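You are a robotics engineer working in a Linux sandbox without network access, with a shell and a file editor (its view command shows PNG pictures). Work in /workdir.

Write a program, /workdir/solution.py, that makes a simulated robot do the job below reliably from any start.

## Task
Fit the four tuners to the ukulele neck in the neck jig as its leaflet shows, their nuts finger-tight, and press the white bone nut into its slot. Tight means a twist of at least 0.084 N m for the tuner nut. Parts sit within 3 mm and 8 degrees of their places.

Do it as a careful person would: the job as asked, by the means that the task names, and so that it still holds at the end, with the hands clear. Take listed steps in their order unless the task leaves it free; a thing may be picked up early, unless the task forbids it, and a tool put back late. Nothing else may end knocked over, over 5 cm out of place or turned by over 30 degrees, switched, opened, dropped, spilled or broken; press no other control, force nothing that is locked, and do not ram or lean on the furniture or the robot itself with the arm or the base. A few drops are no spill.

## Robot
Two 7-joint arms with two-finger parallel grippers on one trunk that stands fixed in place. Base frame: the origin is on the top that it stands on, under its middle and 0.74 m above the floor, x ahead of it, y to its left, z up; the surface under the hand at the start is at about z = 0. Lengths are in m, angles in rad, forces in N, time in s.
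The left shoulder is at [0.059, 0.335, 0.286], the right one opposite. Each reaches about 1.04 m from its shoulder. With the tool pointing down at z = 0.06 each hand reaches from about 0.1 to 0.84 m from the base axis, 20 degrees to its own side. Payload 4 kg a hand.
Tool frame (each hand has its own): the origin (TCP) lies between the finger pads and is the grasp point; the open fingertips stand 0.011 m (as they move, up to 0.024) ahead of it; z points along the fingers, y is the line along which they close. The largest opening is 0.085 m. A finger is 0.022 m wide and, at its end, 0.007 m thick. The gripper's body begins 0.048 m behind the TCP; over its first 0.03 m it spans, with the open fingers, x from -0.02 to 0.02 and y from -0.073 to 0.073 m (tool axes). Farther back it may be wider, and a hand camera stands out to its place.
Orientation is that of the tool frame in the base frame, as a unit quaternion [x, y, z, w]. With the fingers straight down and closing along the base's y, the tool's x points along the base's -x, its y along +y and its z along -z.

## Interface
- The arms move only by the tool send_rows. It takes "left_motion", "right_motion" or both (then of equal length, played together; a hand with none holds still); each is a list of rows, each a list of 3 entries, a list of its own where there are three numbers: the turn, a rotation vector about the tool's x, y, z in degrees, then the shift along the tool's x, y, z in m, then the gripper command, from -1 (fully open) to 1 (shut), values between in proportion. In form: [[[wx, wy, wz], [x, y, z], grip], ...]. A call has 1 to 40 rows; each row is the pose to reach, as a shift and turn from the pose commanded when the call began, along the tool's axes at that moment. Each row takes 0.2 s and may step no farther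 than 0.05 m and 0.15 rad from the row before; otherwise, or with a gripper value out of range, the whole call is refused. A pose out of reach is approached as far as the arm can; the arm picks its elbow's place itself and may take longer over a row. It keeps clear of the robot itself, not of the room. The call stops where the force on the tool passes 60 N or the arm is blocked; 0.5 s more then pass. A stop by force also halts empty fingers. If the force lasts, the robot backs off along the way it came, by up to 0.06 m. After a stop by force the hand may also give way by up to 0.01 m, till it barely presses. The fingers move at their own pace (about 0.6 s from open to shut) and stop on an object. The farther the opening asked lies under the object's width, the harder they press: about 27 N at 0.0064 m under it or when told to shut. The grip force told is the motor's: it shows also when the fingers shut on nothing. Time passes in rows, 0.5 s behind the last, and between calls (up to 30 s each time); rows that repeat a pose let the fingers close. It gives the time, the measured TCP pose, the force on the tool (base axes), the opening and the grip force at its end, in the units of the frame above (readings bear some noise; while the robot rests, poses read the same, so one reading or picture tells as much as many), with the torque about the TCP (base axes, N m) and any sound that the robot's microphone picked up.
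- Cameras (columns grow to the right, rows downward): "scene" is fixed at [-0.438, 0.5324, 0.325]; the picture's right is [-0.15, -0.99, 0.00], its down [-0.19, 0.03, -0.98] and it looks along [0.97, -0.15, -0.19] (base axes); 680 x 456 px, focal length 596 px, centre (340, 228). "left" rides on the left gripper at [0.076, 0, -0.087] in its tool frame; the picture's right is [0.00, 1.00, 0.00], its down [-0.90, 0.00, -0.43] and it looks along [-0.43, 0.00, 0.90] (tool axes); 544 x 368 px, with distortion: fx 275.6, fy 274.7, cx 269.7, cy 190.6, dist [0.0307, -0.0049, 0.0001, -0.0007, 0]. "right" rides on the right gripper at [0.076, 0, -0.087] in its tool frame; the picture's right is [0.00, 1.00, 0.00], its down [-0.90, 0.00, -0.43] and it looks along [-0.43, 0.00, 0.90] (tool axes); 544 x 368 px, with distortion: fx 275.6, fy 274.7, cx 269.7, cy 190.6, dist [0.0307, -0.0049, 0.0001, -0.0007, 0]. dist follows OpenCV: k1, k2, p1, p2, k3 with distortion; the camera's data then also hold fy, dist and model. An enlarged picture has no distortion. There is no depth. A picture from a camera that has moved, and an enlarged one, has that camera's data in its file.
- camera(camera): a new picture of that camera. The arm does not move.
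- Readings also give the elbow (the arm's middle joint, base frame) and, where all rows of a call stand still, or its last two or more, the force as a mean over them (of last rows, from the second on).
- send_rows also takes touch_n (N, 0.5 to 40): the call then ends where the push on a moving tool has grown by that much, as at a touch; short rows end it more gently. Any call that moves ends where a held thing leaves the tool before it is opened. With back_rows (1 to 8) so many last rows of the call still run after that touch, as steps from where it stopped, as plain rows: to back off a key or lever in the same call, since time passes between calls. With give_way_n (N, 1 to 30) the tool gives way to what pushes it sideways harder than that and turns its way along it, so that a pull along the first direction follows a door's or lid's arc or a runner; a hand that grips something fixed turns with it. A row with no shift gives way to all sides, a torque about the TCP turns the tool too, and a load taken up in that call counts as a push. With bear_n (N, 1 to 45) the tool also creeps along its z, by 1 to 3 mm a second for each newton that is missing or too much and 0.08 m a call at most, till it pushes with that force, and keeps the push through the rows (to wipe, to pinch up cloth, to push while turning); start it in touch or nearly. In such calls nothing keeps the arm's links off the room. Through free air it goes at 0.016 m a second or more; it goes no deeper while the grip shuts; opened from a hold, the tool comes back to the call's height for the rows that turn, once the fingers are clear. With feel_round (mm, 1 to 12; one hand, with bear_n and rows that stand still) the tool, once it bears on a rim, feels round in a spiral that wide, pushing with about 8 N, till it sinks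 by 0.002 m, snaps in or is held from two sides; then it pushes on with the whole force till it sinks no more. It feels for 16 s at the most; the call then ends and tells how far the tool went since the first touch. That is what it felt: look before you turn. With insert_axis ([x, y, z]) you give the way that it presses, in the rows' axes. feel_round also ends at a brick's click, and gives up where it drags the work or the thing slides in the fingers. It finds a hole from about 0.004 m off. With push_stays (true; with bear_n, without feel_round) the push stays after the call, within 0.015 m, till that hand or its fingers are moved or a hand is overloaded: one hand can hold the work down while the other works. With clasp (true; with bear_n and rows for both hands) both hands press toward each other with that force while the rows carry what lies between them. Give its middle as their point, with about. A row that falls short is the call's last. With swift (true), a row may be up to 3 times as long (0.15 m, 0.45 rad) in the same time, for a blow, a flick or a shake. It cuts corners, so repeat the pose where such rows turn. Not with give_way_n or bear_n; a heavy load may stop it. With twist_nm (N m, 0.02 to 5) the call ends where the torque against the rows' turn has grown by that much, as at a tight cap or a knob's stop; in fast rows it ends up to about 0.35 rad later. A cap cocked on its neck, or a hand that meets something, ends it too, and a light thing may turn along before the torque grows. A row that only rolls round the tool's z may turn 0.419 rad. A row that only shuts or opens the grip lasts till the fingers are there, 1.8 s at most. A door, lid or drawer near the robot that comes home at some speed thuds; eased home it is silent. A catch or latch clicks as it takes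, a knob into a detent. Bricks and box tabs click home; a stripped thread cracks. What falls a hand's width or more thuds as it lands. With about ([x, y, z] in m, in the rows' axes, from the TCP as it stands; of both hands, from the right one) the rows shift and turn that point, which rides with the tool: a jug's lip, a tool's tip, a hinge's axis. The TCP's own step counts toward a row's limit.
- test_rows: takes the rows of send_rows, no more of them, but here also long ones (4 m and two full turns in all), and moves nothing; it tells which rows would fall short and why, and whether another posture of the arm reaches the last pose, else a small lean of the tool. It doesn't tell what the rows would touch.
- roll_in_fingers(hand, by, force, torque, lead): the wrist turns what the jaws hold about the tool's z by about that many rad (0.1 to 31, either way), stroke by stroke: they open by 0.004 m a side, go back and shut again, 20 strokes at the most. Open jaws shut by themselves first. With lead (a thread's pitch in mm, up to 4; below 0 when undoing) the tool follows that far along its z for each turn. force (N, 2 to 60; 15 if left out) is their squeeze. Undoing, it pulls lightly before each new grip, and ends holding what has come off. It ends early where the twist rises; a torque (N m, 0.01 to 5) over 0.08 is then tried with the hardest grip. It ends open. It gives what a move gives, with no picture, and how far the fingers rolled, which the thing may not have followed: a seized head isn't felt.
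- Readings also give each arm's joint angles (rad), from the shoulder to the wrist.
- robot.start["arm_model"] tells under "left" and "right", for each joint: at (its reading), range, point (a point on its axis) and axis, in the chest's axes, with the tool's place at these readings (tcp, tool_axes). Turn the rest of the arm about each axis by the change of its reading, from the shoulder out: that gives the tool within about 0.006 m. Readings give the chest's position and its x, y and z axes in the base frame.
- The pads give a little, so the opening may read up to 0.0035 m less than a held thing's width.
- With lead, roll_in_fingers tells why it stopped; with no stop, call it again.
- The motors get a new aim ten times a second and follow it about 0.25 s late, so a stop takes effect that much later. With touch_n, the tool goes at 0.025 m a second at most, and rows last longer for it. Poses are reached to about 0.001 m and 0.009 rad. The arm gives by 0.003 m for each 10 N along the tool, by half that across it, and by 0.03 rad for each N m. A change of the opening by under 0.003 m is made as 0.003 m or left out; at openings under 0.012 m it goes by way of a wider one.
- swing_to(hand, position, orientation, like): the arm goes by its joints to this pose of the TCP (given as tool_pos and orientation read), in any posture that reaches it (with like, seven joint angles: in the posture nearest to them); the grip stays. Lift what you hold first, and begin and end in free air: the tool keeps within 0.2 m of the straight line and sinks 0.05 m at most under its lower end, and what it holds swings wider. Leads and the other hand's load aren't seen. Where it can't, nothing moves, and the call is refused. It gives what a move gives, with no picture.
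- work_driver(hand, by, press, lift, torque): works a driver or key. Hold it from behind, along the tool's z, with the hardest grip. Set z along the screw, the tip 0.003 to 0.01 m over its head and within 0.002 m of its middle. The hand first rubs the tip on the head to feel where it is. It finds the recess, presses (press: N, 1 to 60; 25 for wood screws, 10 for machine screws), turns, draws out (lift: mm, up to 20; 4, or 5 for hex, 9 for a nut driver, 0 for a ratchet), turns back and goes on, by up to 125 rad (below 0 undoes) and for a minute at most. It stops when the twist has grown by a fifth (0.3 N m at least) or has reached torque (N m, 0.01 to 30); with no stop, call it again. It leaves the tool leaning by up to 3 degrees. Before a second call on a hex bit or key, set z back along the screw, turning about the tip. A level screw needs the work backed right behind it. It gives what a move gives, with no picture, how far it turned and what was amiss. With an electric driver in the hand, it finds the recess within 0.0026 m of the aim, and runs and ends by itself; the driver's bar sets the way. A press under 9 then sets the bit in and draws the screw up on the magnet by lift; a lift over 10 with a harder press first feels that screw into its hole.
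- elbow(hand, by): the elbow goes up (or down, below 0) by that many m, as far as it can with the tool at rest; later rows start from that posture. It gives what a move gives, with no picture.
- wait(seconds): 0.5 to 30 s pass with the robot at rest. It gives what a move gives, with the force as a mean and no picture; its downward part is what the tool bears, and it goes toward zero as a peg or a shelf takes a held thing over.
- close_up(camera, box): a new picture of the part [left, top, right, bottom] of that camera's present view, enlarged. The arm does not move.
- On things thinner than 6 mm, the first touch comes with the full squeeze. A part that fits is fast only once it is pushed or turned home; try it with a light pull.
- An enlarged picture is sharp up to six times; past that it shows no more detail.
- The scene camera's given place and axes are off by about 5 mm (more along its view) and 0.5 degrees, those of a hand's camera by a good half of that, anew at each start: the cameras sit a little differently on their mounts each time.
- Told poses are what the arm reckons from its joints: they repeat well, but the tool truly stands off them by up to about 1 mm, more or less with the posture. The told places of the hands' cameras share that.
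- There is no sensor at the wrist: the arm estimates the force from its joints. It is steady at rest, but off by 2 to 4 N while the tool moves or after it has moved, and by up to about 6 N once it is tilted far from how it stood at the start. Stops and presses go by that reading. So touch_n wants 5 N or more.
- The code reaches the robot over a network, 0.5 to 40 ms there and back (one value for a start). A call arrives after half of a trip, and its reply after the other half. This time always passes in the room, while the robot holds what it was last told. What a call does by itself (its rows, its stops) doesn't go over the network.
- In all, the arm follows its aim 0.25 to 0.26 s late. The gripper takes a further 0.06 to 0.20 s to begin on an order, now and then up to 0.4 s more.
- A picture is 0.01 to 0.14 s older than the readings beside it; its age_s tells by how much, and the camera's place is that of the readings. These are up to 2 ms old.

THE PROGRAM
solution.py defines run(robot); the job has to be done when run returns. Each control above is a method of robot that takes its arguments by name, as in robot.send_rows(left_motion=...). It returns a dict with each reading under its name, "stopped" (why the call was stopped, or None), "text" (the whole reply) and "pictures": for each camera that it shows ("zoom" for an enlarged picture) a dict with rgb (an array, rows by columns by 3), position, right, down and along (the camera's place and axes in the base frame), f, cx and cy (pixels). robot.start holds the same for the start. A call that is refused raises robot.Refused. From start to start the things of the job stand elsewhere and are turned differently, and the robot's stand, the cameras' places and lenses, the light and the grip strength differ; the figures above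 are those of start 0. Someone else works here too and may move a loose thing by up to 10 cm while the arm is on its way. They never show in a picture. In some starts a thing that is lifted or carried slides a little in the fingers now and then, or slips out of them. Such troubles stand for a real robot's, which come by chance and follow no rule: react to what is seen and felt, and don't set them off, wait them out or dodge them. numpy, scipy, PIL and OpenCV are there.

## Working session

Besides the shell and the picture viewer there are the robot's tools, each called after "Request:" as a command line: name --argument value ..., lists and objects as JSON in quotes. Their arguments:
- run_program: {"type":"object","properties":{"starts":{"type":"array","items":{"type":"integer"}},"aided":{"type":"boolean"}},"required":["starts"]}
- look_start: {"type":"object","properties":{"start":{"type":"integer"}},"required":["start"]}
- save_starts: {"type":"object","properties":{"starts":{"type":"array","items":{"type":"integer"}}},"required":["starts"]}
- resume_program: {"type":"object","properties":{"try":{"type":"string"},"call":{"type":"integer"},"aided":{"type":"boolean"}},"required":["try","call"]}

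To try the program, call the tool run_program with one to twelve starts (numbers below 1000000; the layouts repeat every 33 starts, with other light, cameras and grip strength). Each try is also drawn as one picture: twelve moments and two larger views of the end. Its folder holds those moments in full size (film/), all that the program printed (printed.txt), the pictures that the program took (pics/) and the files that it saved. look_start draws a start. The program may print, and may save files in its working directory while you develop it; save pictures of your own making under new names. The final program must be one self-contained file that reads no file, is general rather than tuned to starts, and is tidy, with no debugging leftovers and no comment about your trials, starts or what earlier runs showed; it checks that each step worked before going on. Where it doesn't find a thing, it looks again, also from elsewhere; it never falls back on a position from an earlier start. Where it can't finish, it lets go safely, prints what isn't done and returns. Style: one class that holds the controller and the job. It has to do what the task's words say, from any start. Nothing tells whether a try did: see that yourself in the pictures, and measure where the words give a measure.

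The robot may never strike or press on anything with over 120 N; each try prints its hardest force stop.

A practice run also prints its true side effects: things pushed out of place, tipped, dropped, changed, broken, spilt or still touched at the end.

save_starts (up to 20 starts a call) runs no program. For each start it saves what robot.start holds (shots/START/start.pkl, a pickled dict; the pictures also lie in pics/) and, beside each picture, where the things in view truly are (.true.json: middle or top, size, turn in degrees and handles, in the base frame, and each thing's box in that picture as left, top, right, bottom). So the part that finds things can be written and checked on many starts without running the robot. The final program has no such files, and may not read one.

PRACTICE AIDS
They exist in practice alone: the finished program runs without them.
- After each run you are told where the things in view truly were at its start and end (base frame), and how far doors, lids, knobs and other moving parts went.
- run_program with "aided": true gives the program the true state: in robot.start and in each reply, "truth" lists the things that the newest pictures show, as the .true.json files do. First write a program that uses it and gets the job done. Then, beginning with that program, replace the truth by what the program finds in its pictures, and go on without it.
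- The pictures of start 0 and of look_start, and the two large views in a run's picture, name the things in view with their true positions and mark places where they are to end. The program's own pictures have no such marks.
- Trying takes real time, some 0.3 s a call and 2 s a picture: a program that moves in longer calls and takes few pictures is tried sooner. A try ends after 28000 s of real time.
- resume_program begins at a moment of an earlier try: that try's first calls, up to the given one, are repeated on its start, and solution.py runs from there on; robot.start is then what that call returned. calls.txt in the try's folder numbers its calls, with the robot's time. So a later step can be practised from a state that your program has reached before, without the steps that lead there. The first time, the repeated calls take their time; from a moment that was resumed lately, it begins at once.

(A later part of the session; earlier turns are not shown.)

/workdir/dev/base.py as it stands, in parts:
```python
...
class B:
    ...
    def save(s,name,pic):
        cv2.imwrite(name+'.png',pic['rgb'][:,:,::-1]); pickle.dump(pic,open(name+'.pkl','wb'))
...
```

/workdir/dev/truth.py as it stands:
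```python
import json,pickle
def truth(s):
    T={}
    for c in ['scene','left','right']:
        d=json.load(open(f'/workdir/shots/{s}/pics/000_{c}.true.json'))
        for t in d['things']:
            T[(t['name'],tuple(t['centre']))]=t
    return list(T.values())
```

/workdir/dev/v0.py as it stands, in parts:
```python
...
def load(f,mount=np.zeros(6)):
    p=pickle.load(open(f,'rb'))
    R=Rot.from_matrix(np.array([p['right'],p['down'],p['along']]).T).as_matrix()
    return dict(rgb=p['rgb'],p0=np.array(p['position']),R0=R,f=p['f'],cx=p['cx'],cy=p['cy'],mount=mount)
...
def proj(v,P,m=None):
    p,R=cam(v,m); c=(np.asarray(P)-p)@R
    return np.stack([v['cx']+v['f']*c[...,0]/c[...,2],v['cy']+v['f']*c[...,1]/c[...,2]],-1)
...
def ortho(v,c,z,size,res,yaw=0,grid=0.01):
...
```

View /workdir/dev/m.png

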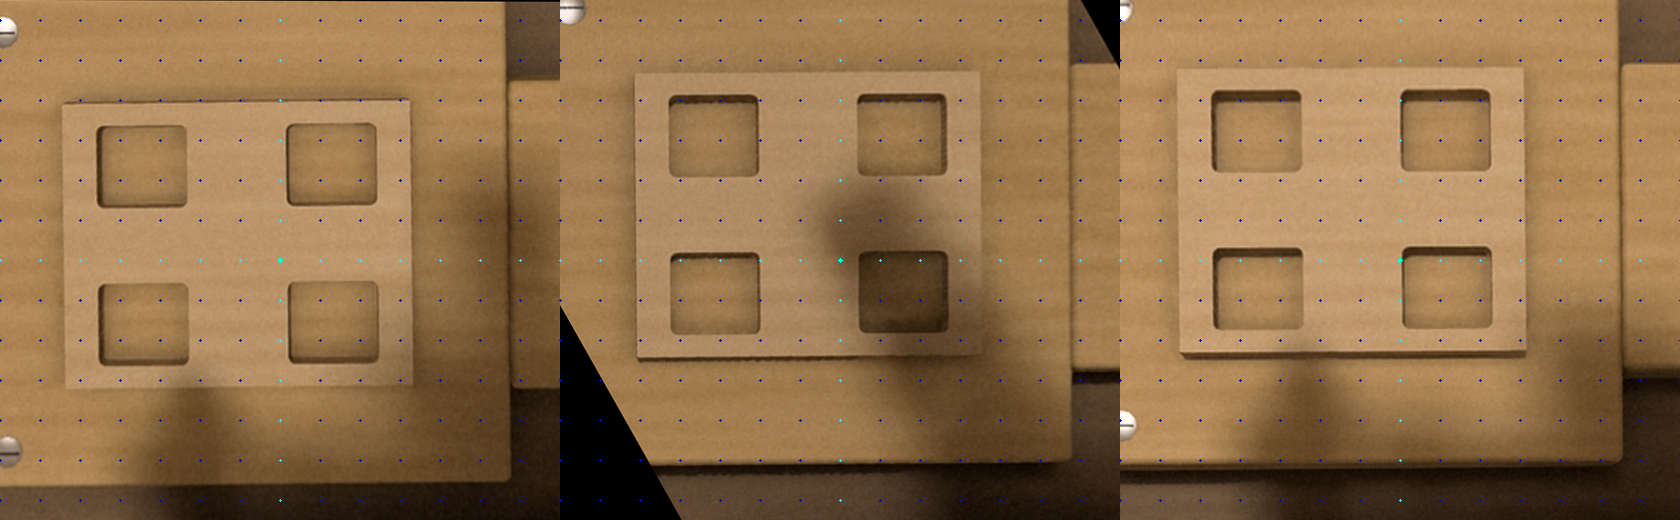

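```bash
cd /workdir; cat >> dev/v0.py <<'E'

def outline(corners,z,step=0.0015,inset=0.0):
    """points, tangents along a ccw polygon; the inside is on the left"""
    P=[];T=[]
    c=np.array(corners,float)
    for a,b in zip(c,np.roll(c,-1,0)):
        L=np.linalg.norm(b-a); t=(b-a)/L
        P.append((a,t,L))
    return P
def seg(a,b,n,inset=0.):
    a=np.array(a,float);b=np.array(b,float);L=np.linalg.norm(b-a);t=(b-a)/L
    s=np.linspace(inset,L-inset,n)
    return np.hstack([a+s[:,None]*t,np.tile(t,(n,1))])
def rect(cx,cy,w,h,z,n=12,inset=0.002,flip=False):
    c=[(cx-w/2,cy-h/2,z),(cx+w/2,cy-h/2,z),(cx+w/2,cy+h/2,z),(cx-w/2,cy+h/2,z)]
    if flip: c=c[::-1]
    return np.vstack([seg(c[i],c[(i+1)%4],n,inset) for i in range(4)])
def circ(cx,cy,r,z,n=24,flip=False):
    a=np.arange(n)*2*np.pi/n; s=-1 if flip else 1
    return np.stack([cx+r*np.cos(a),cy+r*np.sin(a),np.full(n,z),-s*np.sin(a),s*np.cos(a),np.zeros(n)],1)
def place(M,x,y,z,yaw):
    R=Rot.from_rotvec([0,0,yaw]).as_matrix()
    return np.hstack([M[:,:3]@R.T+[x,y,z],M[:,3:]@R.T])
def edges(v,E,reach,w=(0,0,1.),m=None,signed=True):
    u=proj(v,E[:,:3],m); t=proj(v,E[:,:3]+1e-4*E[:,3:],m)-u; t/=np.linalg.norm(t,axis=1,keepdims=True)
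    n=np.stack([-t[:,1],t[:,0]],1)   # outward
    s=np.arange(-reach-3,reach+3.01,0.5)
    img=v['rgb'].astype(np.float32)
    prof=0
    for k in (-2,-1,0,1,2):
        q=(u[:,None]+n[:,None]*s[None,:,None]+t[:,None]*k).astype(np.float32)
        prof=prof+cv2.remap(img,q[...,0],q[...,1],cv2.INTER_LINEAR,borderMode=cv2.BORDER_REPLICATE)/5
    g=ndimage.gaussian_filter1d(prof,1.6,axis=1,order=1)*2
    g=-(g@np.array(w)) if signed else np.linalg.norm(g,axis=2)
    g=g[:,5:-5]; s=s[5:-5]
    i=np.argmax(g[:,1:-1],1)+1; r=np.arange(len(u))
    a,b,c=g[r,i-1],g[r,i],g[r,i+1]
    off=s[i]+0.5*np.clip(0.5*(a-c)/np.minimum(a-2*b+c,-1e-6),-1,1)
    H,W=img.shape[:2]
    ok=(b>=a)&(b>=c)&(b>1.0)&(u[:,0]>4)&(u[:,0]<W-5)&(u[:,1]>4)&(u[:,1]<H-5)
    return u+n*off[:,None],n,ok*np.minimum(b/5,1)
def fit(views,model,x0,reaches,scale,verbose=False,prior=None,**kw):
    """model(x,i)->(E,mount)"""
    x=np.array(x0,float)
    for reach in reaches:
        obs=[]
        for i,v in enumerate(views):
            E,m=model(x,i); obs.append(edges(v,E,reach,m=m,**kw))
        def res(x):
            r=[]
            for i,(v,(q,n,w)) in enumerate(zip(views,obs)):
                E,m=model(x,i); r.append(np.sum((proj(v,E[:,:3],m)-q)*n,1)*w)
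            if prior: r.append(prior(x))
            return np.concatenate(r)
        o=least_squares(res,x,x_scale=scale,loss='cauchy',f_scale=max(0.4,reach/6)); x=o.x
        if verbose: print(reach,np.round(np.median(np.abs(o.fun[o.fun!=0])),3),np.round(x*1000,2))
    return x
def draw(v,E,m=None,k=2,im=None,col=(0,255,0)):
    if im is None: im=cv2.resize(v['rgb'][:,:,::-1],None,fx=k,fy=k,interpolation=cv2.INTER_CUBIC)
    for p in proj(v,E[:,:3],m): cv2.circle(im,tuple(np.round((p+0.5)*k-0.5).astype(int).tolist()),1,col,-1)
    return im
E
cat > dev/cal0.py <<'E'
import sys; sys.path.insert(0,'/workdir/dev')
from v0 import *
np.set_printoptions(suppress=True,linewidth=200)
d='/workdir/runs/005_start6/'
V=[load(d+f'cal{i}.pkl') for i in range(11)]
def jig(W=.087,H=.071,pw=.0226,ph=.0206,a=.0475,b=.0395):
    return np.vstack([rect(0,0,W,H,0,20,.003)]+[rect(sx*a/2,sy*b/2,pw,ph,0,8,.003,True) for sx in(-1,1) for sy in (-1,1)])
# per view
per=[]
for v in V:
    best=None
    for dx in np.arange(-.008,.0081,.002):
      for dy in np.arange(-.006,.0061,.002):
        q,n,w=edges(v,place(jig(),0.322+dx,-0.01+dy,.012,np.pi/2),3)
        if best is None or w.sum()>best[0]: best=(w.sum(),dx,dy)
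    x=fit([v],lambda x,i:(place(jig(),*x),None),[0.322+best[1],-.01+best[2],.012,np.pi/2],[8,4,2],[1e-3]*3+[1e-2])
    print(np.round(x*1000,2)); per.append(x)
def model(x,i): return place(jig(*x[10:16]),*x[6:10]),x[:6]
# init from per view fits
def r0(x):
    return np.concatenate([(proj(v,model(np.r_[x,.087,.071,.0226,.0206,.0475,.0395],i)[0][::8,:3],x[:6])-proj(v,place(jig(),*per[i])[::8,:3])).ravel() for i,v in enumerate(V)])
x=least_squares(r0,np.r_[np.zeros(6),per[0]],x_scale=1e-3).x
print(x*1000)
x=fit(V,model,np.r_[x,.087,.071,.0226,.0206,.0475,.0395],[5,3,2],1e-3,True)
for v in V:
    v['mount']=x[:6]
    y=fit([v],lambda y,i:(place(jig(*x[10:]),*y),None),x[6:10],[3,2],[1e-3]*3+[1e-2]); print(np.round((y-x[6:10])*1000,2))
np.save('/workdir/dev/mountL6.npy',x[:6])
cv2.imwrite('/workdir/dev/m.png',np.hstack([draw(V[i],model(x,i)[0],k=1.7) for i in (0,5)]))
E
python3 dev/cal0.py
```

```text
[ 325.99  -10.71   12.03 1582.6 ]
[ 323.06   -7.05   11.63 1583.73]
[ 318.11   -7.57   10.81 1579.39]
[ 317.    -12.21   11.34 1578.3 ]
[ 320.15  -15.1    10.88 1583.9 ]
[ 319.98  -14.52   10.22 1579.98]
[ 316.95  -11.56   10.77 1578.6 ]
[ 320.71   -6.61   10.62 1581.73]
[ 326.08  -10.43   10.61 1582.86]
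[ 327.43  -10.71   11.57 1582.24]
[ 325.23  -11.36   11.19 1581.13]
[   0.68059445  -12.45221367   17.40138304    6.25194958   -6.86528432   12.11415399  321.38871004  -11.12110518  -11.48026985 1567.55371044]
5 0.396 [  -0.5    11.63  -41.17   -5.2    -1.65   13.07  321.22  -11.37   49.99 1568.09   88.76   72.7    23.14   21.11   48.41   40.36]
3 0.291 [  -0.08    8.78  -33.61   -3.05   -4.16   15.38  321.23  -11.34   42.46 1565.42   88.37   72.4    23.03   21.03   48.19   40.19]
2 0.242 [   0.16    8.97  -33.34   -2.2    -5.56   16.55  321.24  -11.28   42.53 1563.95   88.22   72.27   22.99   20.99   48.1    40.12]
[-0.29 -0.19  0.67  0.78]
[-0.04 -0.22  0.33  2.15]
[-0.35  0.14 -0.33 -2.27]
[ 0.12 -0.    0.11 -3.33]
[-0.05  0.65 -0.32  2.4 ]
[ 0.13  1.29 -0.21 -1.65]
[ 0.06  0.7   0.29 -3.28]
[-0.02  0.02  0.04 -0.  ]
[-0.08  0.03  0.05  1.03]
[ 0.05 -0.02 -0.04  0.61]
[ 0.04 -1.22  0.1  -0.62]
```

```bash
cd /workdir; sed -i 's/^x=fit(V,model,np.r_\[x,.087,.071,.0226,.0206,.0475,.0395\],\[5,3,2\],1e-3,True)/x=fit(V,model,np.r_[x,.087,.071,.0226,.0206,.0475,.0395],[5,3,2],1e-3,True,prior=lambda x:np.r_[(x[8]-.012)*1e4,(x[9]-np.pi\/2)*1e3,(x[10:]-[.088,.072,.023,.021,.048,.04])*1e5])/; s/^x=least_squares(r0,np.r_\[np.zeros(6),per\[0\]\],x_scale=1e-3).x/x=least_squares(lambda x:np.r_[r0(x),(x[8]-.012)*1e5],np.r_[np.zeros(6),per[0]],x_scale=1e-3).x/' dev/cal0.py; python3 dev/cal0.py | tail -13; python3 - <<'E'
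import sys; sys.path.insert(0,'/workdir/dev')
from v0 import *
d='/workdir/runs/005_start6/'; m=np.load('/workdir/dev/mountL6.npy')
yaw=np.radians(94)
a=ortho(load(d+'n0.pkl',m),(0.437,0.03),0.012,(0.17,0.09),0.0002,yaw)
b=ortho(load(d+'n0.pkl',m),(0.437,0.03),0.020,(0.17,0.09),0.0002,yaw)
d4='/workdir/runs/004_start6/'
c=ortho(load(d4+'neck.pkl',m),(0.43,0.148),0.020,(0.425,0.09),0.00025,yaw)
e=ortho(load(d4+'heelz.pkl',m),(0.3212,0.27),0.008,(0.17,0.1),0.0002,np.pi/2)
f=ortho(load(d4+'heelz.pkl',m),(0.3212,0.27),0.035,(0.17,0.1),0.0002,np.pi/2)
cv2.imwrite('/workdir/dev/m.png',np.vstack([np.hstack([a,b]),np.hstack([e,f])]))
E
```

```text
3 0.282 [   0.01    7.88  -31.4    -2.63   -4.6    15.64  321.24  -11.32   40.18 1565.06   88.3    72.34   23.     21.     48.14   40.15]
2 0.238 [   0.19    8.79  -32.92   -2.15   -5.7    16.6   321.24  -11.28   42.08 1563.88   88.21   72.27   23.     21.     48.09   40.11]
[-0.29 -0.2   0.67  0.77]
[-0.04 -0.23  0.32  2.14]
[-0.35  0.14 -0.33 -2.3 ]
[ 0.12 -0.    0.11 -3.31]
[-0.05  0.65 -0.33  2.39]
[ 0.13  1.28 -0.21 -1.66]
[ 0.05  0.7   0.28 -3.24]
[-0.02  0.02  0.04 -0.03]
[-0.08  0.03  0.05  1.02]
[ 0.05 -0.02 -0.04  0.59]
[ 0.05 -1.23  0.09 -0.63]
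```

View /workdir/dev/m.png

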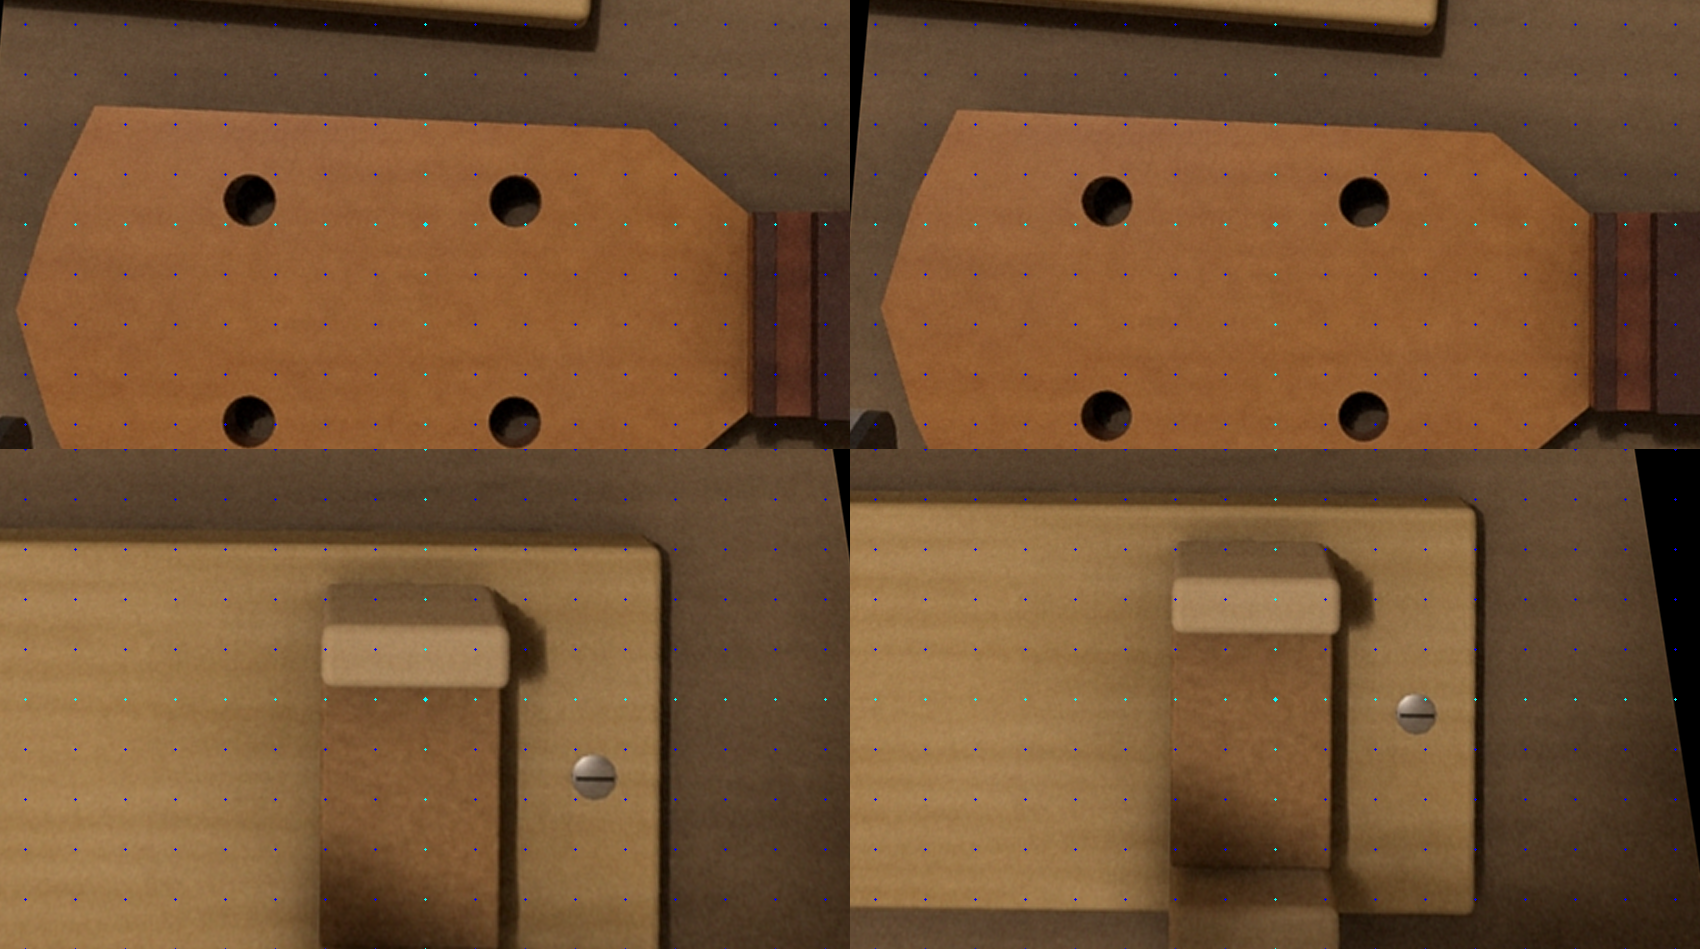

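```bash
cd /workdir; python3 - <<'E'
import sys; sys.path.insert(0,'/workdir/dev')
from truth import truth
import numpy as np,pickle
from scipy.spatial.transform import Rotation as Rot
np.set_printoptions(suppress=True,linewidth=200,precision=4)
for s in [0,1,2,3,5,9,20]:
    st=pickle.load(open(f'shots/{s}/start.pkl','rb'))
    for h in ('left','right'):
        p=st['pictures'][h]; R=Rot.from_quat(st[h+'_orientation']).as_matrix()
        print(s,h,R.T@(p['position']-st[h+'_tool_pos']),R.T@p['along'],R.T@p['right'],p['f'],p['cx'],p['cy'],p['rgb'].shape, st['arm_model'][h]['point'][0])
# scatter in rack frame
pts={}
for s in range(33):
    T=truth(s); w=[t for t in T if 'washer' in t['name']]; nk=[t for t in T if t['name']=='ukulele neck'][0]
    a=np.radians(-45 if nk['yaw']<-110 else 0); c=np.mean([t['centre'][:2] for t in w],0)
    R=np.array([[np.cos(a),np.sin(a)],[-np.sin(a),np.cos(a)]])
    for t in T:
        pts.setdefault(t['name'],[]).append(R@(np.array(t['centre'][:2])-c))
    d=[(t['name'][-5:],round(np.hypot(t['centre'][0]-.06,t['centre'][1]-.33),2),round(np.hypot(t['centre'][0]-.06,t['centre'][1]+.33),2),round(np.hypot(*t['centre'][:2]),2)) for t in T if t['name'] in('ukulele tuner','tuner nut','white bone nut')]
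    bad=[x for x in d if not .25<x[1]<.72]
    if bad: print(s,'far' if a else 'near',[(x[0],float(x[1]),float(x[2]),float(x[3])) for x in bad])
for k,v in pts.items(): print(k,len(v),np.min(v,0),np.max(v,0))
import cv2
im=np.full((900,900,3),255,np.uint8)
for k,col in (('ukulele tuner',(255,0,0)),('tuner nut',(0,0,0)),('white bone nut',(0,0,255)),('ukulele neck',(0,140,255)),('brass tuner washer',(0,200,200)),('tuner leaflet',(0,255,0))):
    for p in pts[k]: cv2.circle(im,(int(550-p[1]*1000),int(300-p[0]*1000)),4,col,-1)
cv2.imwrite('dev/m.png',im)
E
```

```text
0 left [ 0.0751  0.0002 -0.0866] [-0.4296 -0.0026  0.9031] [-0.0025  1.      0.0016] 275.6 269.7 190.6 (368, 544, 3) [0.06, 0.33, -0.1283]
0 right [ 0.0754  0.     -0.0863] [-0.4306 -0.0005  0.9026] [-0.0004  1.      0.0004] 275.6 269.7 190.6 (368, 544, 3) [0.06, -0.33, -0.1283]
1 left [ 0.0753  0.0008 -0.0866] [-0.4288 -0.0003  0.9034] [-0.0013  1.     -0.0003] 275.6 269.7 190.6 (368, 544, 3) [0.06, 0.33, -0.1283]
1 right [ 0.0759  0.0008 -0.0862] [-0.4303 -0.0004  0.9027] [-0.0008  1.      0.0001] 275.6 269.7 190.6 (368, 544, 3) [0.06, -0.33, -0.1283]
2 left [ 0.0764 -0.001  -0.0864] [-0.4308  0.0003  0.9024] [ 0.0001  1.     -0.0004] 275.6 269.7 190.6 (368, 544, 3) [0.06, 0.33, -0.1283]
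2 right [ 0.0763 -0.0006 -0.0866] [-0.4306  0.0009  0.9026] [ 0.0002  1.     -0.001 ] 275.6 269.7 190.6 (368, 544, 3) [0.06, -0.33, -0.1283]
3 left [ 0.0757 -0.0006 -0.0868] [-0.4307 -0.0019  0.9025] [-0.0012  1.      0.0016] 275.6 269.7 190.6 (368, 544, 3) [0.06, 0.33, -0.1283]
3 right [ 0.0759 -0.     -0.0866] [-0.4304 -0.0009  0.9026] [-0.001   1.      0.0006] 275.6 269.7 190.6 (368, 544, 3) [0.06, -0.33, -0.1283]
5 left [ 0.0758  0.0011 -0.0866] [-0.429   0.0002  0.9033] [ 0.0001  1.     -0.0003] 275.6 269.7 190.6 (368, 544, 3) [0.06, 0.33, -0.1283]
5 right [ 0.0758  0.0007 -0.0862] [-0.4285  0.0003  0.9036] [-0.0006  1.     -0.0006] 275.6 269.7 190.6 (368, 544, 3) [0.06, -0.33, -0.1283]
9 left [ 0.0773 -0.     -0.0866] [-0.432   0.0004  0.9018] [-0.      1.     -0.0005] 275.6 269.7 190.6 (368, 544, 3) [0.06, 0.33, -0.1283]
9 right [ 0.0769 -0.0003 -0.0865] [-0.4303  0.0001  0.9027] [0.0012 1.     0.0006] 275.6 269.7 190.6 (368, 544, 3) [0.06, -0.33, -0.1283]
20 left [ 0.0756  0.0004 -0.0866] [-0.431  -0.0002  0.9023] [0.0004 1.     0.0005] 275.6 269.7 190.6 (368, 544, 3) [0.06, 0.33, -0.1283]
20 right [ 0.0757  0.0001 -0.0863] [-0.4309 -0.0003  0.9024] [-0.0003  1.      0.0002] 275.6 269.7 190.6 (368, 544, 3) [0.06, -0.33, -0.1283]
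0 far [('r nut', 0.22, 0.7, 0.44)]
1 near [('r nut', 0.75, 0.46, 0.58), ('r nut', 0.72, 0.43, 0.55)]
3 far [('r nut', 0.24, 0.71, 0.45)]
5 near [('tuner', 0.21, 0.45, 0.14)]
6 near [('r nut', 0.76, 0.38, 0.55)]
9 near [('r nut', 0.16, 0.59, 0.31)]
10 far [('tuner', 0.23, 0.61, 0.36)]
11 near [('e nut', 0.18, 0.55, 0.28)]
14 near [('tuner', 0.23, 0.44, 0.1)]
16 near [('r nut', 0.79, 0.43, 0.59)]
18 near [('tuner', 0.73, 0.53, 0.61)]
21 near [('r nut', 0.77, 0.53, 0.63), ('e nut', 0.75, 0.42, 0.56)]
22 near [('r nut', 0.2, 0.53, 0.26)]
24 near [('tuner', 0.2, 0.5, 0.23), ('r nut', 0.14, 0.56, 0.27), ('r nut', 0.16, 0.5, 0.18)]
25 near [('tuner', 0.73, 0.3, 0.49), ('r nut', 0.19, 0.49, 0.21)]
26 near [('r nut', 0.73, 0.44, 0.56)]
29 near [('tuner', 0.21, 0.5, 0.24)]
30 near [('tuner', 0.16, 0.55, 0.26)]
31 near [('e nut', 0.17, 0.57, 0.3)]
32 near [('r nut', 0.81, 0.44, 0.61)]
ukulele neck 33 [0.0272 0.29  ] [0.0695 0.411 ]
ukulele tuner 120 [-0.352  -0.1884] [0.1775 0.309 ]
brass tuner washer 132 [-0.011 -0.076] [0.011  0.0688]
tuner nut 124 [-0.3608 -0.195 ] [0.1827 0.3686]
white bone nut 33 [-0.3488 -0.129 ] [0.1153 0.3718]
pickup leaflet 5 [ 0.2243 -0.4011] [ 0.2278 -0.3968]
cream slug coil 12 [ 0.0207 -0.2933] [ 0.0287 -0.2866]
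tuner leaflet 26 [0.2075 0.136 ] [0.2327 0.2918]
maple spacer 30 [-0.1215 -0.2532] [-0.0343 -0.2462]
bar magnet 12 [-0.0845 -0.2513] [-0.078  -0.2468]
```

```bash
cd /workdir; cat > dev/core0.py <<'E'
import numpy as np, cv2, pickle
from scipy.spatial.transform import Rotation as Rot
np.set_printoptions(suppress=True,linewidth=200,precision=4)
DOWN=np.diag([-1.,1.,-1.])
def turn(v): return Rot.from_rotvec(v).as_matrix()
def rotvec(R): return Rot.from_matrix(R).as_rotvec()
def upright(yaw,lean=0.): return turn([0,0,yaw])@turn([0,-lean,0])@DOWN
CAM=np.array([0.076,0,-0.0866]); CAX=np.array([-0.4305,0,0.9026])
class B:
    def __init__(s,robot):
        s.r=robot; s.st=robot.start; s.grip={'left':-1,'right':-1}
        s.arm=robot.start['arm_model']; s.chest=np.array(robot.start['chest position'])
    def fk(s,h,q):
        m=s.arm[h]; R=np.eye(3); t=s.chest.copy(); P=[];A=[]
        for p,a,d in zip(np.array(m['point']),np.array(m['axis']),np.array(q)-m['at']):
            P.append(R@p+t); A.append(R@a); Q=turn(a*d); t=t+R@(p-Q@p); R=R@Q
        return R@m['tcp']+t,R@np.array(m['tool_axes']).T,np.array(P),np.array(A)
    def ik(s,h,p,R):
        sh=s.chest+s.arm[h]['point'][0]; w=p-R[:,2]*0.31
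        az=np.arctan2(w[1]-sh[1],w[0]-sh[0])
        q=np.array([az*s.arm[h]['axis'][0][2],0.6,0,1.6,0,0.9,0]); free=[0,1,3,4,5,6]
        for i in range(40):
            t,Q,P,A=s.fk(h,q)
            if i==0:
                q[6]=np.arctan2(np.cross(Q[:,0],R[:,0])@A[6],Q[:,0]@R[:,0]); continue
            e=np.r_[p-t,0.3*rotvec(R@Q.T)]
            if np.abs(e).max()<1e-4: break
            J=np.vstack([np.cross(A,t-P).T,0.3*A.T])[:,free]
            q[free]+=np.clip(np.linalg.solve(J.T@J+1e-4*np.eye(6),J.T@e),-.4,.4)
        q[6]=(q[6]+np.pi)%(2*np.pi)-np.pi
        return q
    def pose(s,h):
        return np.array(s.st[h+'_tool_pos']),Rot.from_quat(s.st[h+'_orientation']).as_matrix()
    def rep(s,tag,h,p,R):
        p1,R1=s.pose(h)
        print(tag,h,np.round(p,4),'err',np.round((p1-p)*1000,1),np.round(np.degrees(rotvec(R1@R.T)),2),s.st['stopped'] or '','F',s.st[h+'_contact_force'],'w',s.st[h+'_width'],'t',s.st['time'],'q',np.round(s.st[h+'_joint angles'],2))
    def swing(s,h,p,R):
        p=np.array(p,float); q=s.ik(h,p,R)
        s.st=s.r.swing_to(hand=h,position=list(p),orientation=list(Rot.from_matrix(R).as_quat()),like=list(q))
        s.rep('swing',h,p,R); 
        if np.abs(q-s.st[h+'_joint angles']).max()>0.05: print('   wanted',q)
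    def go(s,h,p,R,grip=None,step=0.04,rstep=0.14,hold=0,**kw):
        if grip is not None: s.grip[h]=grip
        p0,R0=s.pose(h)
        d=R0.T@(np.array(p)-p0); w=rotvec(R0.T@R)
        n=int(max(1,np.ceil(np.linalg.norm(d)/step),np.ceil(np.linalg.norm(w)/rstep)))
        rows=[[list(np.degrees(w*i/n)),list(d*i/n),s.grip[h]] for i in range(1,n+1)]
        rows+=[rows[-1]]*hold
        s.st=s.r.send_rows(**{h+'_motion':rows},**kw)
        s.rep('go',h,p,R); return s.st
    def aim(s,h,target,dist,yaw,lean=0.):
        R=upright(yaw,lean); c=np.array(target)-R@CAX*dist
        s.swing(h,c-R@CAM,R)
    def zoom(s,h,name,target,z):
        p,R=s.pose(h); c=R.T@(np.array(target)-p)-CAM
        u=270+275*c[1]/(c@CAX); v=190+275*(c@[-0.9026,0,-0.4305])/(c@CAX)
        o=s.r.close_up(camera=h,box=[u-272/z,v-184/z,u+272/z,v+184/z]); pic=o['pictures']['zoom']
        pic['st']={k:v for k,v in s.st.items() if k.startswith(h)}
        cv2.imwrite(name+'.png',pic['rgb'][:,:,::-1]); pickle.dump(pic,open(name+'.pkl','wb'))
        return pic
E
cat > dev/e3.py <<'E'
def run(robot):
    b=B(robot); J=np.array([0.321,-0.011,0.012]); rad=np.radians
    for h,y0 in (('left',0),('right',0)):
        o='right' if h=='left' else 'left'
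        b.swing(o,[0.38,-0.36 if o=='right' else 0.33,0.33],upright(rad(0 if o=='right' else 20)))
        k=0
        for yaw,z,dx,dy in [(0,.09,0,0),(90,.09,0,0),(180,.09,0,0),(250,.09,0,0),(180,.06,0,0),(90,.06,0,0),(0,.06,0,0),(0,.14,0,0),(0,.10,0.03,0.04),(0,.10,-0.03,-0.04)]:
            b.swing(h,J*[1,1,0]+[dx,dy,z],upright(rad(yaw if h=='left' else -yaw)))
            b.zoom(h,h+'cal%d'%k,J,2 if z>.08 else 1.7); k+=1
        b.swing(h,[0.321,0.15,0.10],upright(0))
        for i,g in enumerate([-1,0.3,1]):
            b.go(h,*b.pose(h),grip=g); p,R=b.pose(h)
            b.zoom(h,h+'fin%d'%i,p+R@[0.011,0,0.003],[1.8,3.5,4][i])
        for xy in ([0.321,-0.011],[0.27,-0.011],[0.27,-0.11]):
            b.swing(h,xy+[0.06],upright(0))
            b.go(h,xy+[0.015],upright(0),touch_n=5,step=0.003); print(b.st['text'].split('\n')[0:2])
            b.st=robot.wait(seconds=0.5); b.rep('wait',h,np.array(xy+[0]),upright(0))
            b.go(h,xy+[0.06],upright(0))
        b.go(h,*b.pose(h),grip=-1)
        b.swing(h,[0.3,-0.1,0.12],upright(0))
        if h=='left':
            for i,(yaw,lean,t,z) in enumerate([(4,-25,[0.438,0.02,0.012],2.3),(4,15,[0.438,0.02,0.012],2.3),(94,0,[0.438,0.02,0.012],1.8),(4,15,[0.435,0.085,0.018],6),(4,-25,[0.435,0.085,0.018],6),(94,0,[0.435,0.085,0.018],6)]):
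                b.aim(h,t,0.22,rad(yaw),rad(lean)); b.zoom(h,'neck%d'%i,t,z)
        else:
            t=[0.3,-0.215,0.02]
            for i,(yaw,lean) in enumerate([(-46,-25),(-46,-5),(-136,20),(-226,25)]):
                b.aim(h,t,0.22,rad(yaw),rad(lean)); b.zoom(h,'tun%d'%i,t,4.5)
            t=[0.4,-0.2,0.012]
            for i,(yaw,lean) in enumerate([(0,-25),(0,10),(-90,10)]):
                b.aim(h,t,0.22,rad(yaw),rad(lean)); b.zoom(h,'rack%d'%i,t,2.2)
E
cat dev/core0.py dev/e3.py > solution.py
```

```text
(no output)
```

Request:
run_program --starts '[6]'

```text
start 6: the program ran to its end; ended at 215 s after 110 calls; force stops 0; side effects: none; picture: runs/006_start6/film.png
truly, at the start (base frame, m): ukulele neck middle [0.43, 0.148, 0.011], turned -86.0 degrees; ukulele tuner middle [0.052, -0.115, 0.021], turned 119.0 degrees; brass tuner washer middle [0.409, -0.137, 0.013], turned -76.0 degrees; ukulele tuner middle [0.431, -0.072, 0.021], turned -98.0 degrees; brass tuner washer middle [0.397, -0.181, 0.015], turned -86.0 degrees; ukulele tuner middle [0.225, -0.011, 0.021], turned -142.0 degrees; brass tuner washer middle [0.4, -0.22, 0.015], turned -90.0 degrees; ukulele tuner middle [0.306, -0.223, 0.021], turned 134.0 degrees; brass tuner washer middle [0.405, -0.272, 0.007], turned -94.0 degrees; tuner nut middle [0.231, -0.18, 0.003], turned 28.0 degrees; tuner nut middle [0.488, -0.093, 0.003], turned -125.0 degrees; tuner nut middle [0.442, -0.329, 0.003], turned 154.0 degrees; tuner nut middle [0.132, -0.038, 0.003], turned 57.0 degrees; white bone nut middle [0.054, -0.166, 0.005], turned 41.0 degrees; tuner leaflet middle [0.629, 0.01, 0.133], turned -90.0 degrees; maple spacer middle [0.362, -0.45, 0.016],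 turned -90.0 degrees
truly, at the end (base frame, m): ukulele neck middle [0.43, 0.148, 0.011], turned -86.0 degrees; ukulele tuner middle [0.052, -0.115, 0.021], turned 119.0 degrees; brass tuner washer middle [0.409, -0.137, 0.013], turned -76.0 degrees; ukulele tuner middle [0.431, -0.072, 0.021], turned -98.0 degrees; brass tuner washer middle [0.397, -0.181, 0.015], turned -86.0 degrees; ukulele tuner middle [0.225, -0.011, 0.021], turned -142.0 degrees; brass tuner washer middle [0.4, -0.22, 0.015], turned -90.0 degrees; ukulele tuner middle [0.306, -0.223, 0.021], turned 134.0 degrees; brass tuner washer middle [0.405, -0.272, 0.007], turned -94.0 degrees; tuner nut middle [0.231, -0.18, 0.003], turned 28.0 degrees; tuner nut middle [0.488, -0.093, 0.003], turned -125.0 degrees; tuner nut middle [0.442, -0.329, 0.003], turned 154.0 degrees; tuner nut middle [0.132, -0.038, 0.003], turned 57.0 degrees; white bone nut middle [0.054, -0.166, 0.005], turned 41.0 degrees; tuner leaflet middle [0.629, 0.01, 0.133], turned -90.0 degrees; maple spacer middle [0.362, -0.45, 0.016], turned -90.0 degrees
011  0.06 ] err [ 0.   0.2 -0.1] [-0.11  0.   -0.11]  F [1.2, 0.7, 0.1] w 0.0 t 172.6 q [ 0.95  0.56 -0.05  2.05  0.06  0.52  2.1 ]
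swing right [ 0.27 -0.11  0.06] err [-0.1 -0.5  0.8] [ 0.    0.   -0.11]  F [0.8, 1.5, 0.4] w 0.0 t 174.0 q [ 0.8   0.46 -0.    2.3   0.    0.38  2.33]
go right [ 0.27  -0.11   0.015] err [0.5 0.8 8.8] [-0.11  0.   -0.11] stopped in row 15 (right hand): the force on the tool changed by as much as was asked; the commanded pose now lies on the row's line, as far along as the tool got F [-0.7, 0.4, 0.2] w 0.0 t 177.4 q [ 0.8   0.58 -0.01  2.32  0.02  0.24  2.31]
['time: 177.4', 'left_tool_pos: [0.3799, 0.3301, 0.3297]']
wait right [ 0.27 -0.11  0.  ] err [ 0.4  0.7 23.8] [-0.11  0.   -0.11]  F [-0.7, 0.2, -0.2] w 0.0 t 178.4 q [ 0.8   0.58 -0.01  2.32  0.02  0.24  2.31]
go right [ 0.27 -0.11  0.06] err [-0.1 -0.6 -0.1] [0. 0. 0.]  F [-0.3, -0.1, 0.5] w 0.0 t 179.1 q [ 0.79  0.46 -0.02  2.3   0.03  0.37  2.31]
go right [ 0.2699 -0.1106  0.0599] err [-0.1  0.5 -0.1] [0.   0.   0.46]  F [-0.6, 0.7, 1.5] w 0.0852 t 180.6 q [ 0.78  0.47 -0.02  2.3   0.03  0.38  2.31]
swing right [ 0.3  -0.1   0.12] err [-0.6 -0.4  0.2] [ 0.11 -0.11 -0.11]  F [0.4, -0.2, 0.4] w 0.0852 t 182.1 q [ 0.72  0.35 -0.05  2.15  0.03  0.64  2.35]
   wanted [0.7604 0.3493 0.     2.1505 0.0001 0.6418 2.3812]
swing right [ 0.3211 -0.2368  0.1294] err [0.2 0.1 0.5] [ 0.23 -0.11 -0.14]  F [0.0, 1.6, -0.6] w 0.0852 t 184.7 q [-0.01  0.43  0.    2.11 -0.38  0.95  2.63]
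swing right [ 0.2938 -0.2086  0.1332] err [ 0.3 -0.1  0. ] [-0.12  0.03 -0.09]  F [0.3, 0.7, 0.8] w 0.0852 t 186.9 q [ 0.4   0.22  0.02  2.31 -0.13  0.66  2.06]
swing right [ 0.3402 -0.1762  0.1188] err [-0.2  0.2 -0.3] [ 0.03 -0.11 -0.09]  F [0.8, -1.9, 1.6] w 0.0852 t 193.2 q [ 0.55  0.54 -0.02  1.89  0.09  1.06  0.14]
swing right [ 0.3447 -0.2612  0.1136] err [-0.7 -0.5  0.1] [-0.08 -0.22 -0.22]  F [0.8, 1.2, -0.8] w 0.0852 t 195.7 q [-0.07  0.5   0.01  2.06 -0.36  0.95 -0.47]
swing right [ 0.4304 -0.2     0.1214] err [-0.2 -0.8 -0.1] [-0.05 -0.04 -0.22]  F [0.6, 0.0, 0.1] w 0.0852 t 206.1 q [ 0.22  0.72 -0.06  1.55 -0.08  1.3   2.91]
   wanted [ 0.2513  0.7163  0.      1.5501 -0.1092  1.301   2.9422]
swing right [ 0.3621 -0.2     0.119 ] err [-0.4  0.   0.2] [0.   0.13 0.  ]  F [0.7, -0.8, 1.0] w 0.0852 t 209.4 q [0.5  0.27 0.03 2.31 0.18 0.41 2.51]
swing right [ 0.4    -0.1621  0.119 ] err [ 0.1 -0.2 -0.1] [0.18 0.26 0.22]  F [0.6, -0.2, 1.2] w 0.0852 t 214.8 q [0.58 0.48 0.01 1.93 0.19 0.83 0.87]
```

```bash
cd /workdir; cat runs/006*/printed.txt | cut -c1-260 | head -48
```

```text
swing right [ 0.38 -0.36  0.33] err [-0.2  0.6 -0.4] [-0.23 -0.11  0.34]  F [-0.6, 0.4, 0.5] w 0.0852 t 15.9 q [-0.1   0.03 -0.    1.75  0.    1.35 -3.04]
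swing left [ 0.321 -0.011  0.09 ] err [ 0.1 -0.1 -0.6] [ 0.    0.11 -0.11]  F [0.4, 0.5, 1.0] w 0.0852 t 18.8 q [ 0.89  0.57 -0.03  1.87  0.02  0.7   2.21]
swing left [ 0.321 -0.011  0.09 ] err [0.2 0.2 0.1] [ 0.    0.16 -0.16]  F [-0.8, -0.5, -0.4] w 0.0852 t 24.0 q [ 0.9   0.57 -0.02  1.87  0.01  0.7   0.65]
swing left [ 0.321 -0.011  0.09 ] err [ 0.  -0.1  0.2] [-0.23  0.23 -0.34]  F [-0.2, -0.9, -0.8] w 0.0852 t 29.2 q [ 0.92  0.57  0.02  1.87 -0.02  0.7  -0.89]
swing left [ 0.321 -0.011  0.09 ] err [ 0.4  0.3 -0.2] [-0.16  0.03  0.05]  F [-0.4, -0.4, -0.4] w 0.0852 t 33.4 q [ 0.93  0.57  0.03  1.87 -0.03  0.7  -2.1 ]
swing left [ 0.321 -0.011  0.06 ] err [-0.3  0.1 -0.3] [ 0.23 -0.   -0.11]  F [0.8, 1.0, 0.4] w 0.0852 t 37.6 q [ 0.91  0.63 -0.01  1.89  0.01  0.62 -0.92]
swing left [ 0.321 -0.011  0.06 ] err [ 0.2  0.1 -0.4] [ 0.08 -0.24 -0.16]  F [0.4, -0.2, 0.0] w 0.0852 t 42.7 q [ 0.89  0.63 -0.03  1.89  0.04  0.62  0.62]
swing left [ 0.321 -0.011  0.06 ] err [-0.2  0.1 -0.3] [-0.23  0.    0.34]  F [0.2, -0.5, -0.3] w 0.0852 t 48.0 q [ 0.91  0.63 -0.01  1.9   0.01  0.61  2.22]
swing left [ 0.321 -0.011  0.14 ] err [-0.3  0.3 -0.1] [-0.23  0.   -0.23]  F [0.2, -0.3, -1.2] w 0.0852 t 49.4 q [ 0.92  0.48  0.    1.82 -0.    0.84  2.23]
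swing left [0.351 0.029 0.1  ] err [-0.4  0.5 -0.6] [-0.23  0.11 -0.23]  F [-1.2, -0.7, 1.6] w 0.0852 t 50.5 q [ 0.79  0.53 -0.01  1.9   0.    0.7   2.35]
swing left [ 0.291 -0.051  0.1  ] err [-0.2 -0.7 -0.1] [-0.11  0.   -0.23]  F [0.7, 0.8, -0.9] w 0.0852 t 51.9 q [ 1.01  0.58 -0.02  1.81  0.02  0.75  2.11]
swing left [0.321 0.15  0.1  ] err [ 0.1  0.2 -0.3] [-0.23 -0.11 -0.23]  F [1.0, -1.3, -0.2] w 0.0852 t 53.9 q [ 0.56  0.37 -0.05  2.22  0.03  0.54  2.52]
   wanted [ 0.5997  0.3726  0.      2.2208 -0.0001  0.5483  2.542 ]
go left [0.3211 0.1502 0.0997] err [ 0.3 -0.5  0.3] [ 0.11 -0.    0.  ]  F [1.0, -1.4, -0.3] w 0.0852 t 54.6 q [ 0.56  0.37 -0.05  2.22  0.03  0.55  2.51]
go left [0.3214 0.1497 0.1   ] err [-0.1  0.  -0.1] [0. 0. 0.]  F [0.9, -1.4, -0.3] w 0.0296 t 56.1 q [ 0.56  0.37 -0.05  2.22  0.03  0.55  2.51]
go left [0.3213 0.1497 0.0999] err [ 0.   0.1 -0.1] [0. 0. 0.]  F [1.0, -1.4, -0.3] w 0.0 t 57.0 q [ 0.56  0.37 -0.05  2.22  0.03  0.55  2.51]
swing left [ 0.321 -0.011  0.06 ] err [ 0.1 -0.3 -0.2] [ 0.    0.   -0.23]  F [-0.3, 0.4, -0.9] w 0.0 t 58.6 q [ 0.89  0.63 -0.03  1.89  0.03  0.62  2.2 ]
go left [ 0.321 -0.011  0.015] err [-0.1  0.5 24.7] [-0.23  0.   -0.23] stopped in row 9 (left hand): the force on the tool changed by as much as was asked; the commanded pose now lies on the row's line, as far along as the tool got F [-0.6, 0.6, 1.3] w 0.0 t 
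['time: 60.9', 'left_tool_pos: [0.3209, -0.0105, 0.0397]']
wait left [ 0.321 -0.011  0.   ] err [-0.1  0.5 39.7] [-0.23  0.   -0.23]  F [-0.7, 0.6, 1.1] w 0.0 t 61.9 q [ 0.89  0.67 -0.04  1.91  0.04  0.56  2.2 ]
go left [ 0.321 -0.011  0.06 ] err [0.1 0.  0.3] [0.34 0.   0.34]  F [-0.3, -1.0, -0.7] w 0.0 t 62.6 q [ 0.89  0.63 -0.04  1.89  0.04  0.62  2.18]
swing left [ 0.27  -0.011  0.06 ] err [-0.1 -0.5  0.2] [-0.23  0.   -0.23]  F [2.5, 0.0, -1.4] w 0.0 t 63.6 q [ 1.01  0.59 -0.01  2.    0.    0.56  2.13]
go left [ 0.27  -0.011  0.015] err [-0.1 -0.1 21.2] [0.23 0.11 0.23] stopped in row 10 (left hand): the force on the tool changed by as much as was asked; the commanded pose now lies on the row's line, as far along as the tool got F [0.3, -0.3, 2.3] w 0.0 t 66
['time: 66.2', 'left_tool_pos: [0.2699, -0.0111, 0.0362]']
wait left [ 0.27  -0.011  0.   ] err [ 0.  -0.2 36.2] [0.23 0.11 0.23]  F [0.5, -0.5, 2.0] w 0.0 t 67.2 q [ 1.01  0.64 -0.01  2.    0.01  0.5   2.11]
go left [ 0.27  -0.011  0.06 ] err [0.  0.  0.5] [-0.11  0.    0.11]  F [-0.1, -0.6, -1.3] w 0.0 t 67.9 q [ 1.    0.59 -0.02  1.99  0.02  0.56  2.11]
swing left [ 0.27 -0.11  0.06] err [ 0.1  0.2 -0.1] [0.   0.   0.11]  F [-1.1, 0.4, 1.4] w 0.0 t 69.5 q [ 1.1   0.72 -0.03  1.69  0.03  0.74  1.99]
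go left [ 0.27  -0.11   0.015] err [ 0.4 -0.5  9.4] [0.   0.   0.11] stopped in row 15 (left hand): the force on the tool changed by as much as was asked; the commanded pose now lies on the row's line, as far along as the tool got F [-0.5, 0.0, 0.7] w 0.0 t 73
['time: 73.0', 'left_tool_pos: [0.2704, -0.1105, 0.0244]']
wait left [ 0.27 -0.11  0.  ] err [ 0.4 -0.5 24.4] [0.   0.   0.11]  F [-0.5, 0.0, 0.3] w 0.0 t 74.0 q [ 1.1   0.78 -0.04  1.7   0.04  0.65  1.98]
go left [ 0.27 -0.11  0.06] err [-1.3  1.  -0.1] [-0.11  0.   -0.34]  F [-0.1, -0.2, -1.6] w 0.0 t 74.7 q [ 1.09  0.72 -0.05  1.7   0.05  0.73  1.98]
go left [ 0.2687 -0.109   0.0599] err [ 0.1 -0.1 -0.4] [0. 0. 0.]  F [-0.2, -0.1, -1.5] w 0.0852 t 76.0 q [ 1.09  0.72 -0.05  1.69  0.05  0.73  1.98]
swing left [ 0.3  -0.1   0.12] err [0.5 0.  0.3] [-0.11  0.    0.11]  F [-1.1, 0.2, -0.8] w 0.0852 t 77.2 q [ 1.07  0.63  0.01  1.62 -0.01  0.89  2.09]
swing left [0.4683 0.0221 0.1214] err [ 0.3  0.3 -0.1] [-0.05 -0.04  0.  ]  F [-1.4, -0.6, -1.9] w 0.0852 t 79.6 q [ 0.51  0.92  0.01  1.11 -0.24  1.49  2.64]
swing left [0.3911 0.0167 0.1153] err [ 0.3  0.1 -0.3] [-0.06  0.16 -0.08]  F [1.9, -1.2, -1.1] w 0.0852 t 82.8 q [ 0.87  0.5  -0.04  1.94  0.42  0.59  1.83]
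swing left [0.4393 0.0013 0.124 ] err [0.1 0.4 0. ] [-0.08  0.08 -0.11]  F [-1.3, 0.7, -0.5] w 0.0852 t 86.6 q [ 0.71  0.64 -0.    1.58  0.    0.92  0.79]
swing left [0.3881 0.0817 0.1213] err [ 0.1 -0.3 -0.3] [-0.07 -0.06  0.04]  F [-0.3, -0.7, -1.1] w 0.0852 t 90.6 q [ 0.79  0.41 -0.    2.09  0.42  0.5   1.92]
swing left [0.4653 0.0871 0.1274] err [-0.5 -0.  -0.1] [ 0.07 -0.15 -0.02]  F [-0.4, 1.2, -1.4] w 0.0852 t 94.0 q [ 0.38  0.84 -0.06  1.26 -0.16  1.43  2.7 ]
   wanted [ 0.4092  0.8395  0.      1.2615 -0.1979  1.4355  2.7286]
swing left [0.4363 0.0663 0.13  ] err [-0.   0.1 -0.1] [ 0.16  0.17 -0.19]  F [0.4, -0.5, -1.9] w 0.0852 t 99.9 q [ 0.6   0.56 -0.02  1.72  0.01  0.87  0.88]
swing left [0.38 0.33 0.33] err [-0.2  0.4 -0.2] [-0.11 -0.02  0.28]  F [1.3, -1.3, -1.7] w 0.0852 t 106.2 q [-0.    0.03  0.    1.76 -0.    1.35  2.79]
swing right [ 0.321 -0.011  0.09 ] err [ 0.3 -0.5 -0.3] [-0.11  0.11 -0.11]  F [0.8, -1.0, 0.9] w 0.0852 t 122.2 q [ 0.9   0.54  0.02  1.93 -0.02  0.67  2.28]
swing right [ 0.321 -0.011  0.09 ] err [ 0.1 -0.2 -0.4] [-0.    0.16 -0.16]  F [-0.2, 1.6, 1.1] w 0.0852 t 127.6 q [ 0.87  0.55 -0.01  1.93  0.    0.67  0.68]
swing right [ 0.321 -0.011  0.09 ] err [ 0.7 -0.1 -0.1] [-0.    0.11  0.11]  F [0.5, 0.5, -0.3] w 0.0852 t 132.7 q [ 0.9   0.54  0.02  1.93 -0.02  0.67 -0.86]
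swing right [ 0.321 -0.011  0.09 ] err [0.1 0.2 0. ] [ 0.19 -0.13  0.36]  F [0.8, 0.0, 0.9] w 0.0852 t 136.9 q [ 0.9   0.54  0.03  1.93 -0.02  0.66 -2.08]
swing right [ 0.321 -0.011  0.06 ] err [ 0.  -0.4 -0.4] [0.11 0.23 0.11]  F [-0.1, -0.8, -0.2] w 0.0852 t 141.1 q [ 0.87  0.61 -0.    1.96 -0.    0.58 -0.88]
swing right [ 0.321 -0.011  0.06 ] err [-0.2  0.3 -0.3] [-0.08 -0.08 -0.16]  F [0.8, 0.7, 0.4] w 0.0852 t 146.3 q [ 0.86  0.61 -0.03  1.95  0.04  0.58  0.65]
swing right [ 0.321 -0.011  0.06 ] err [ 0.  -0.2 -0.3] [ 0.   -0.23 -0.11]  F [-1.0, 0.8, 0.9] w 0.0852 t 151.4 q [ 0.84  0.61 -0.06  1.96  0.07  0.58  2.19]
```

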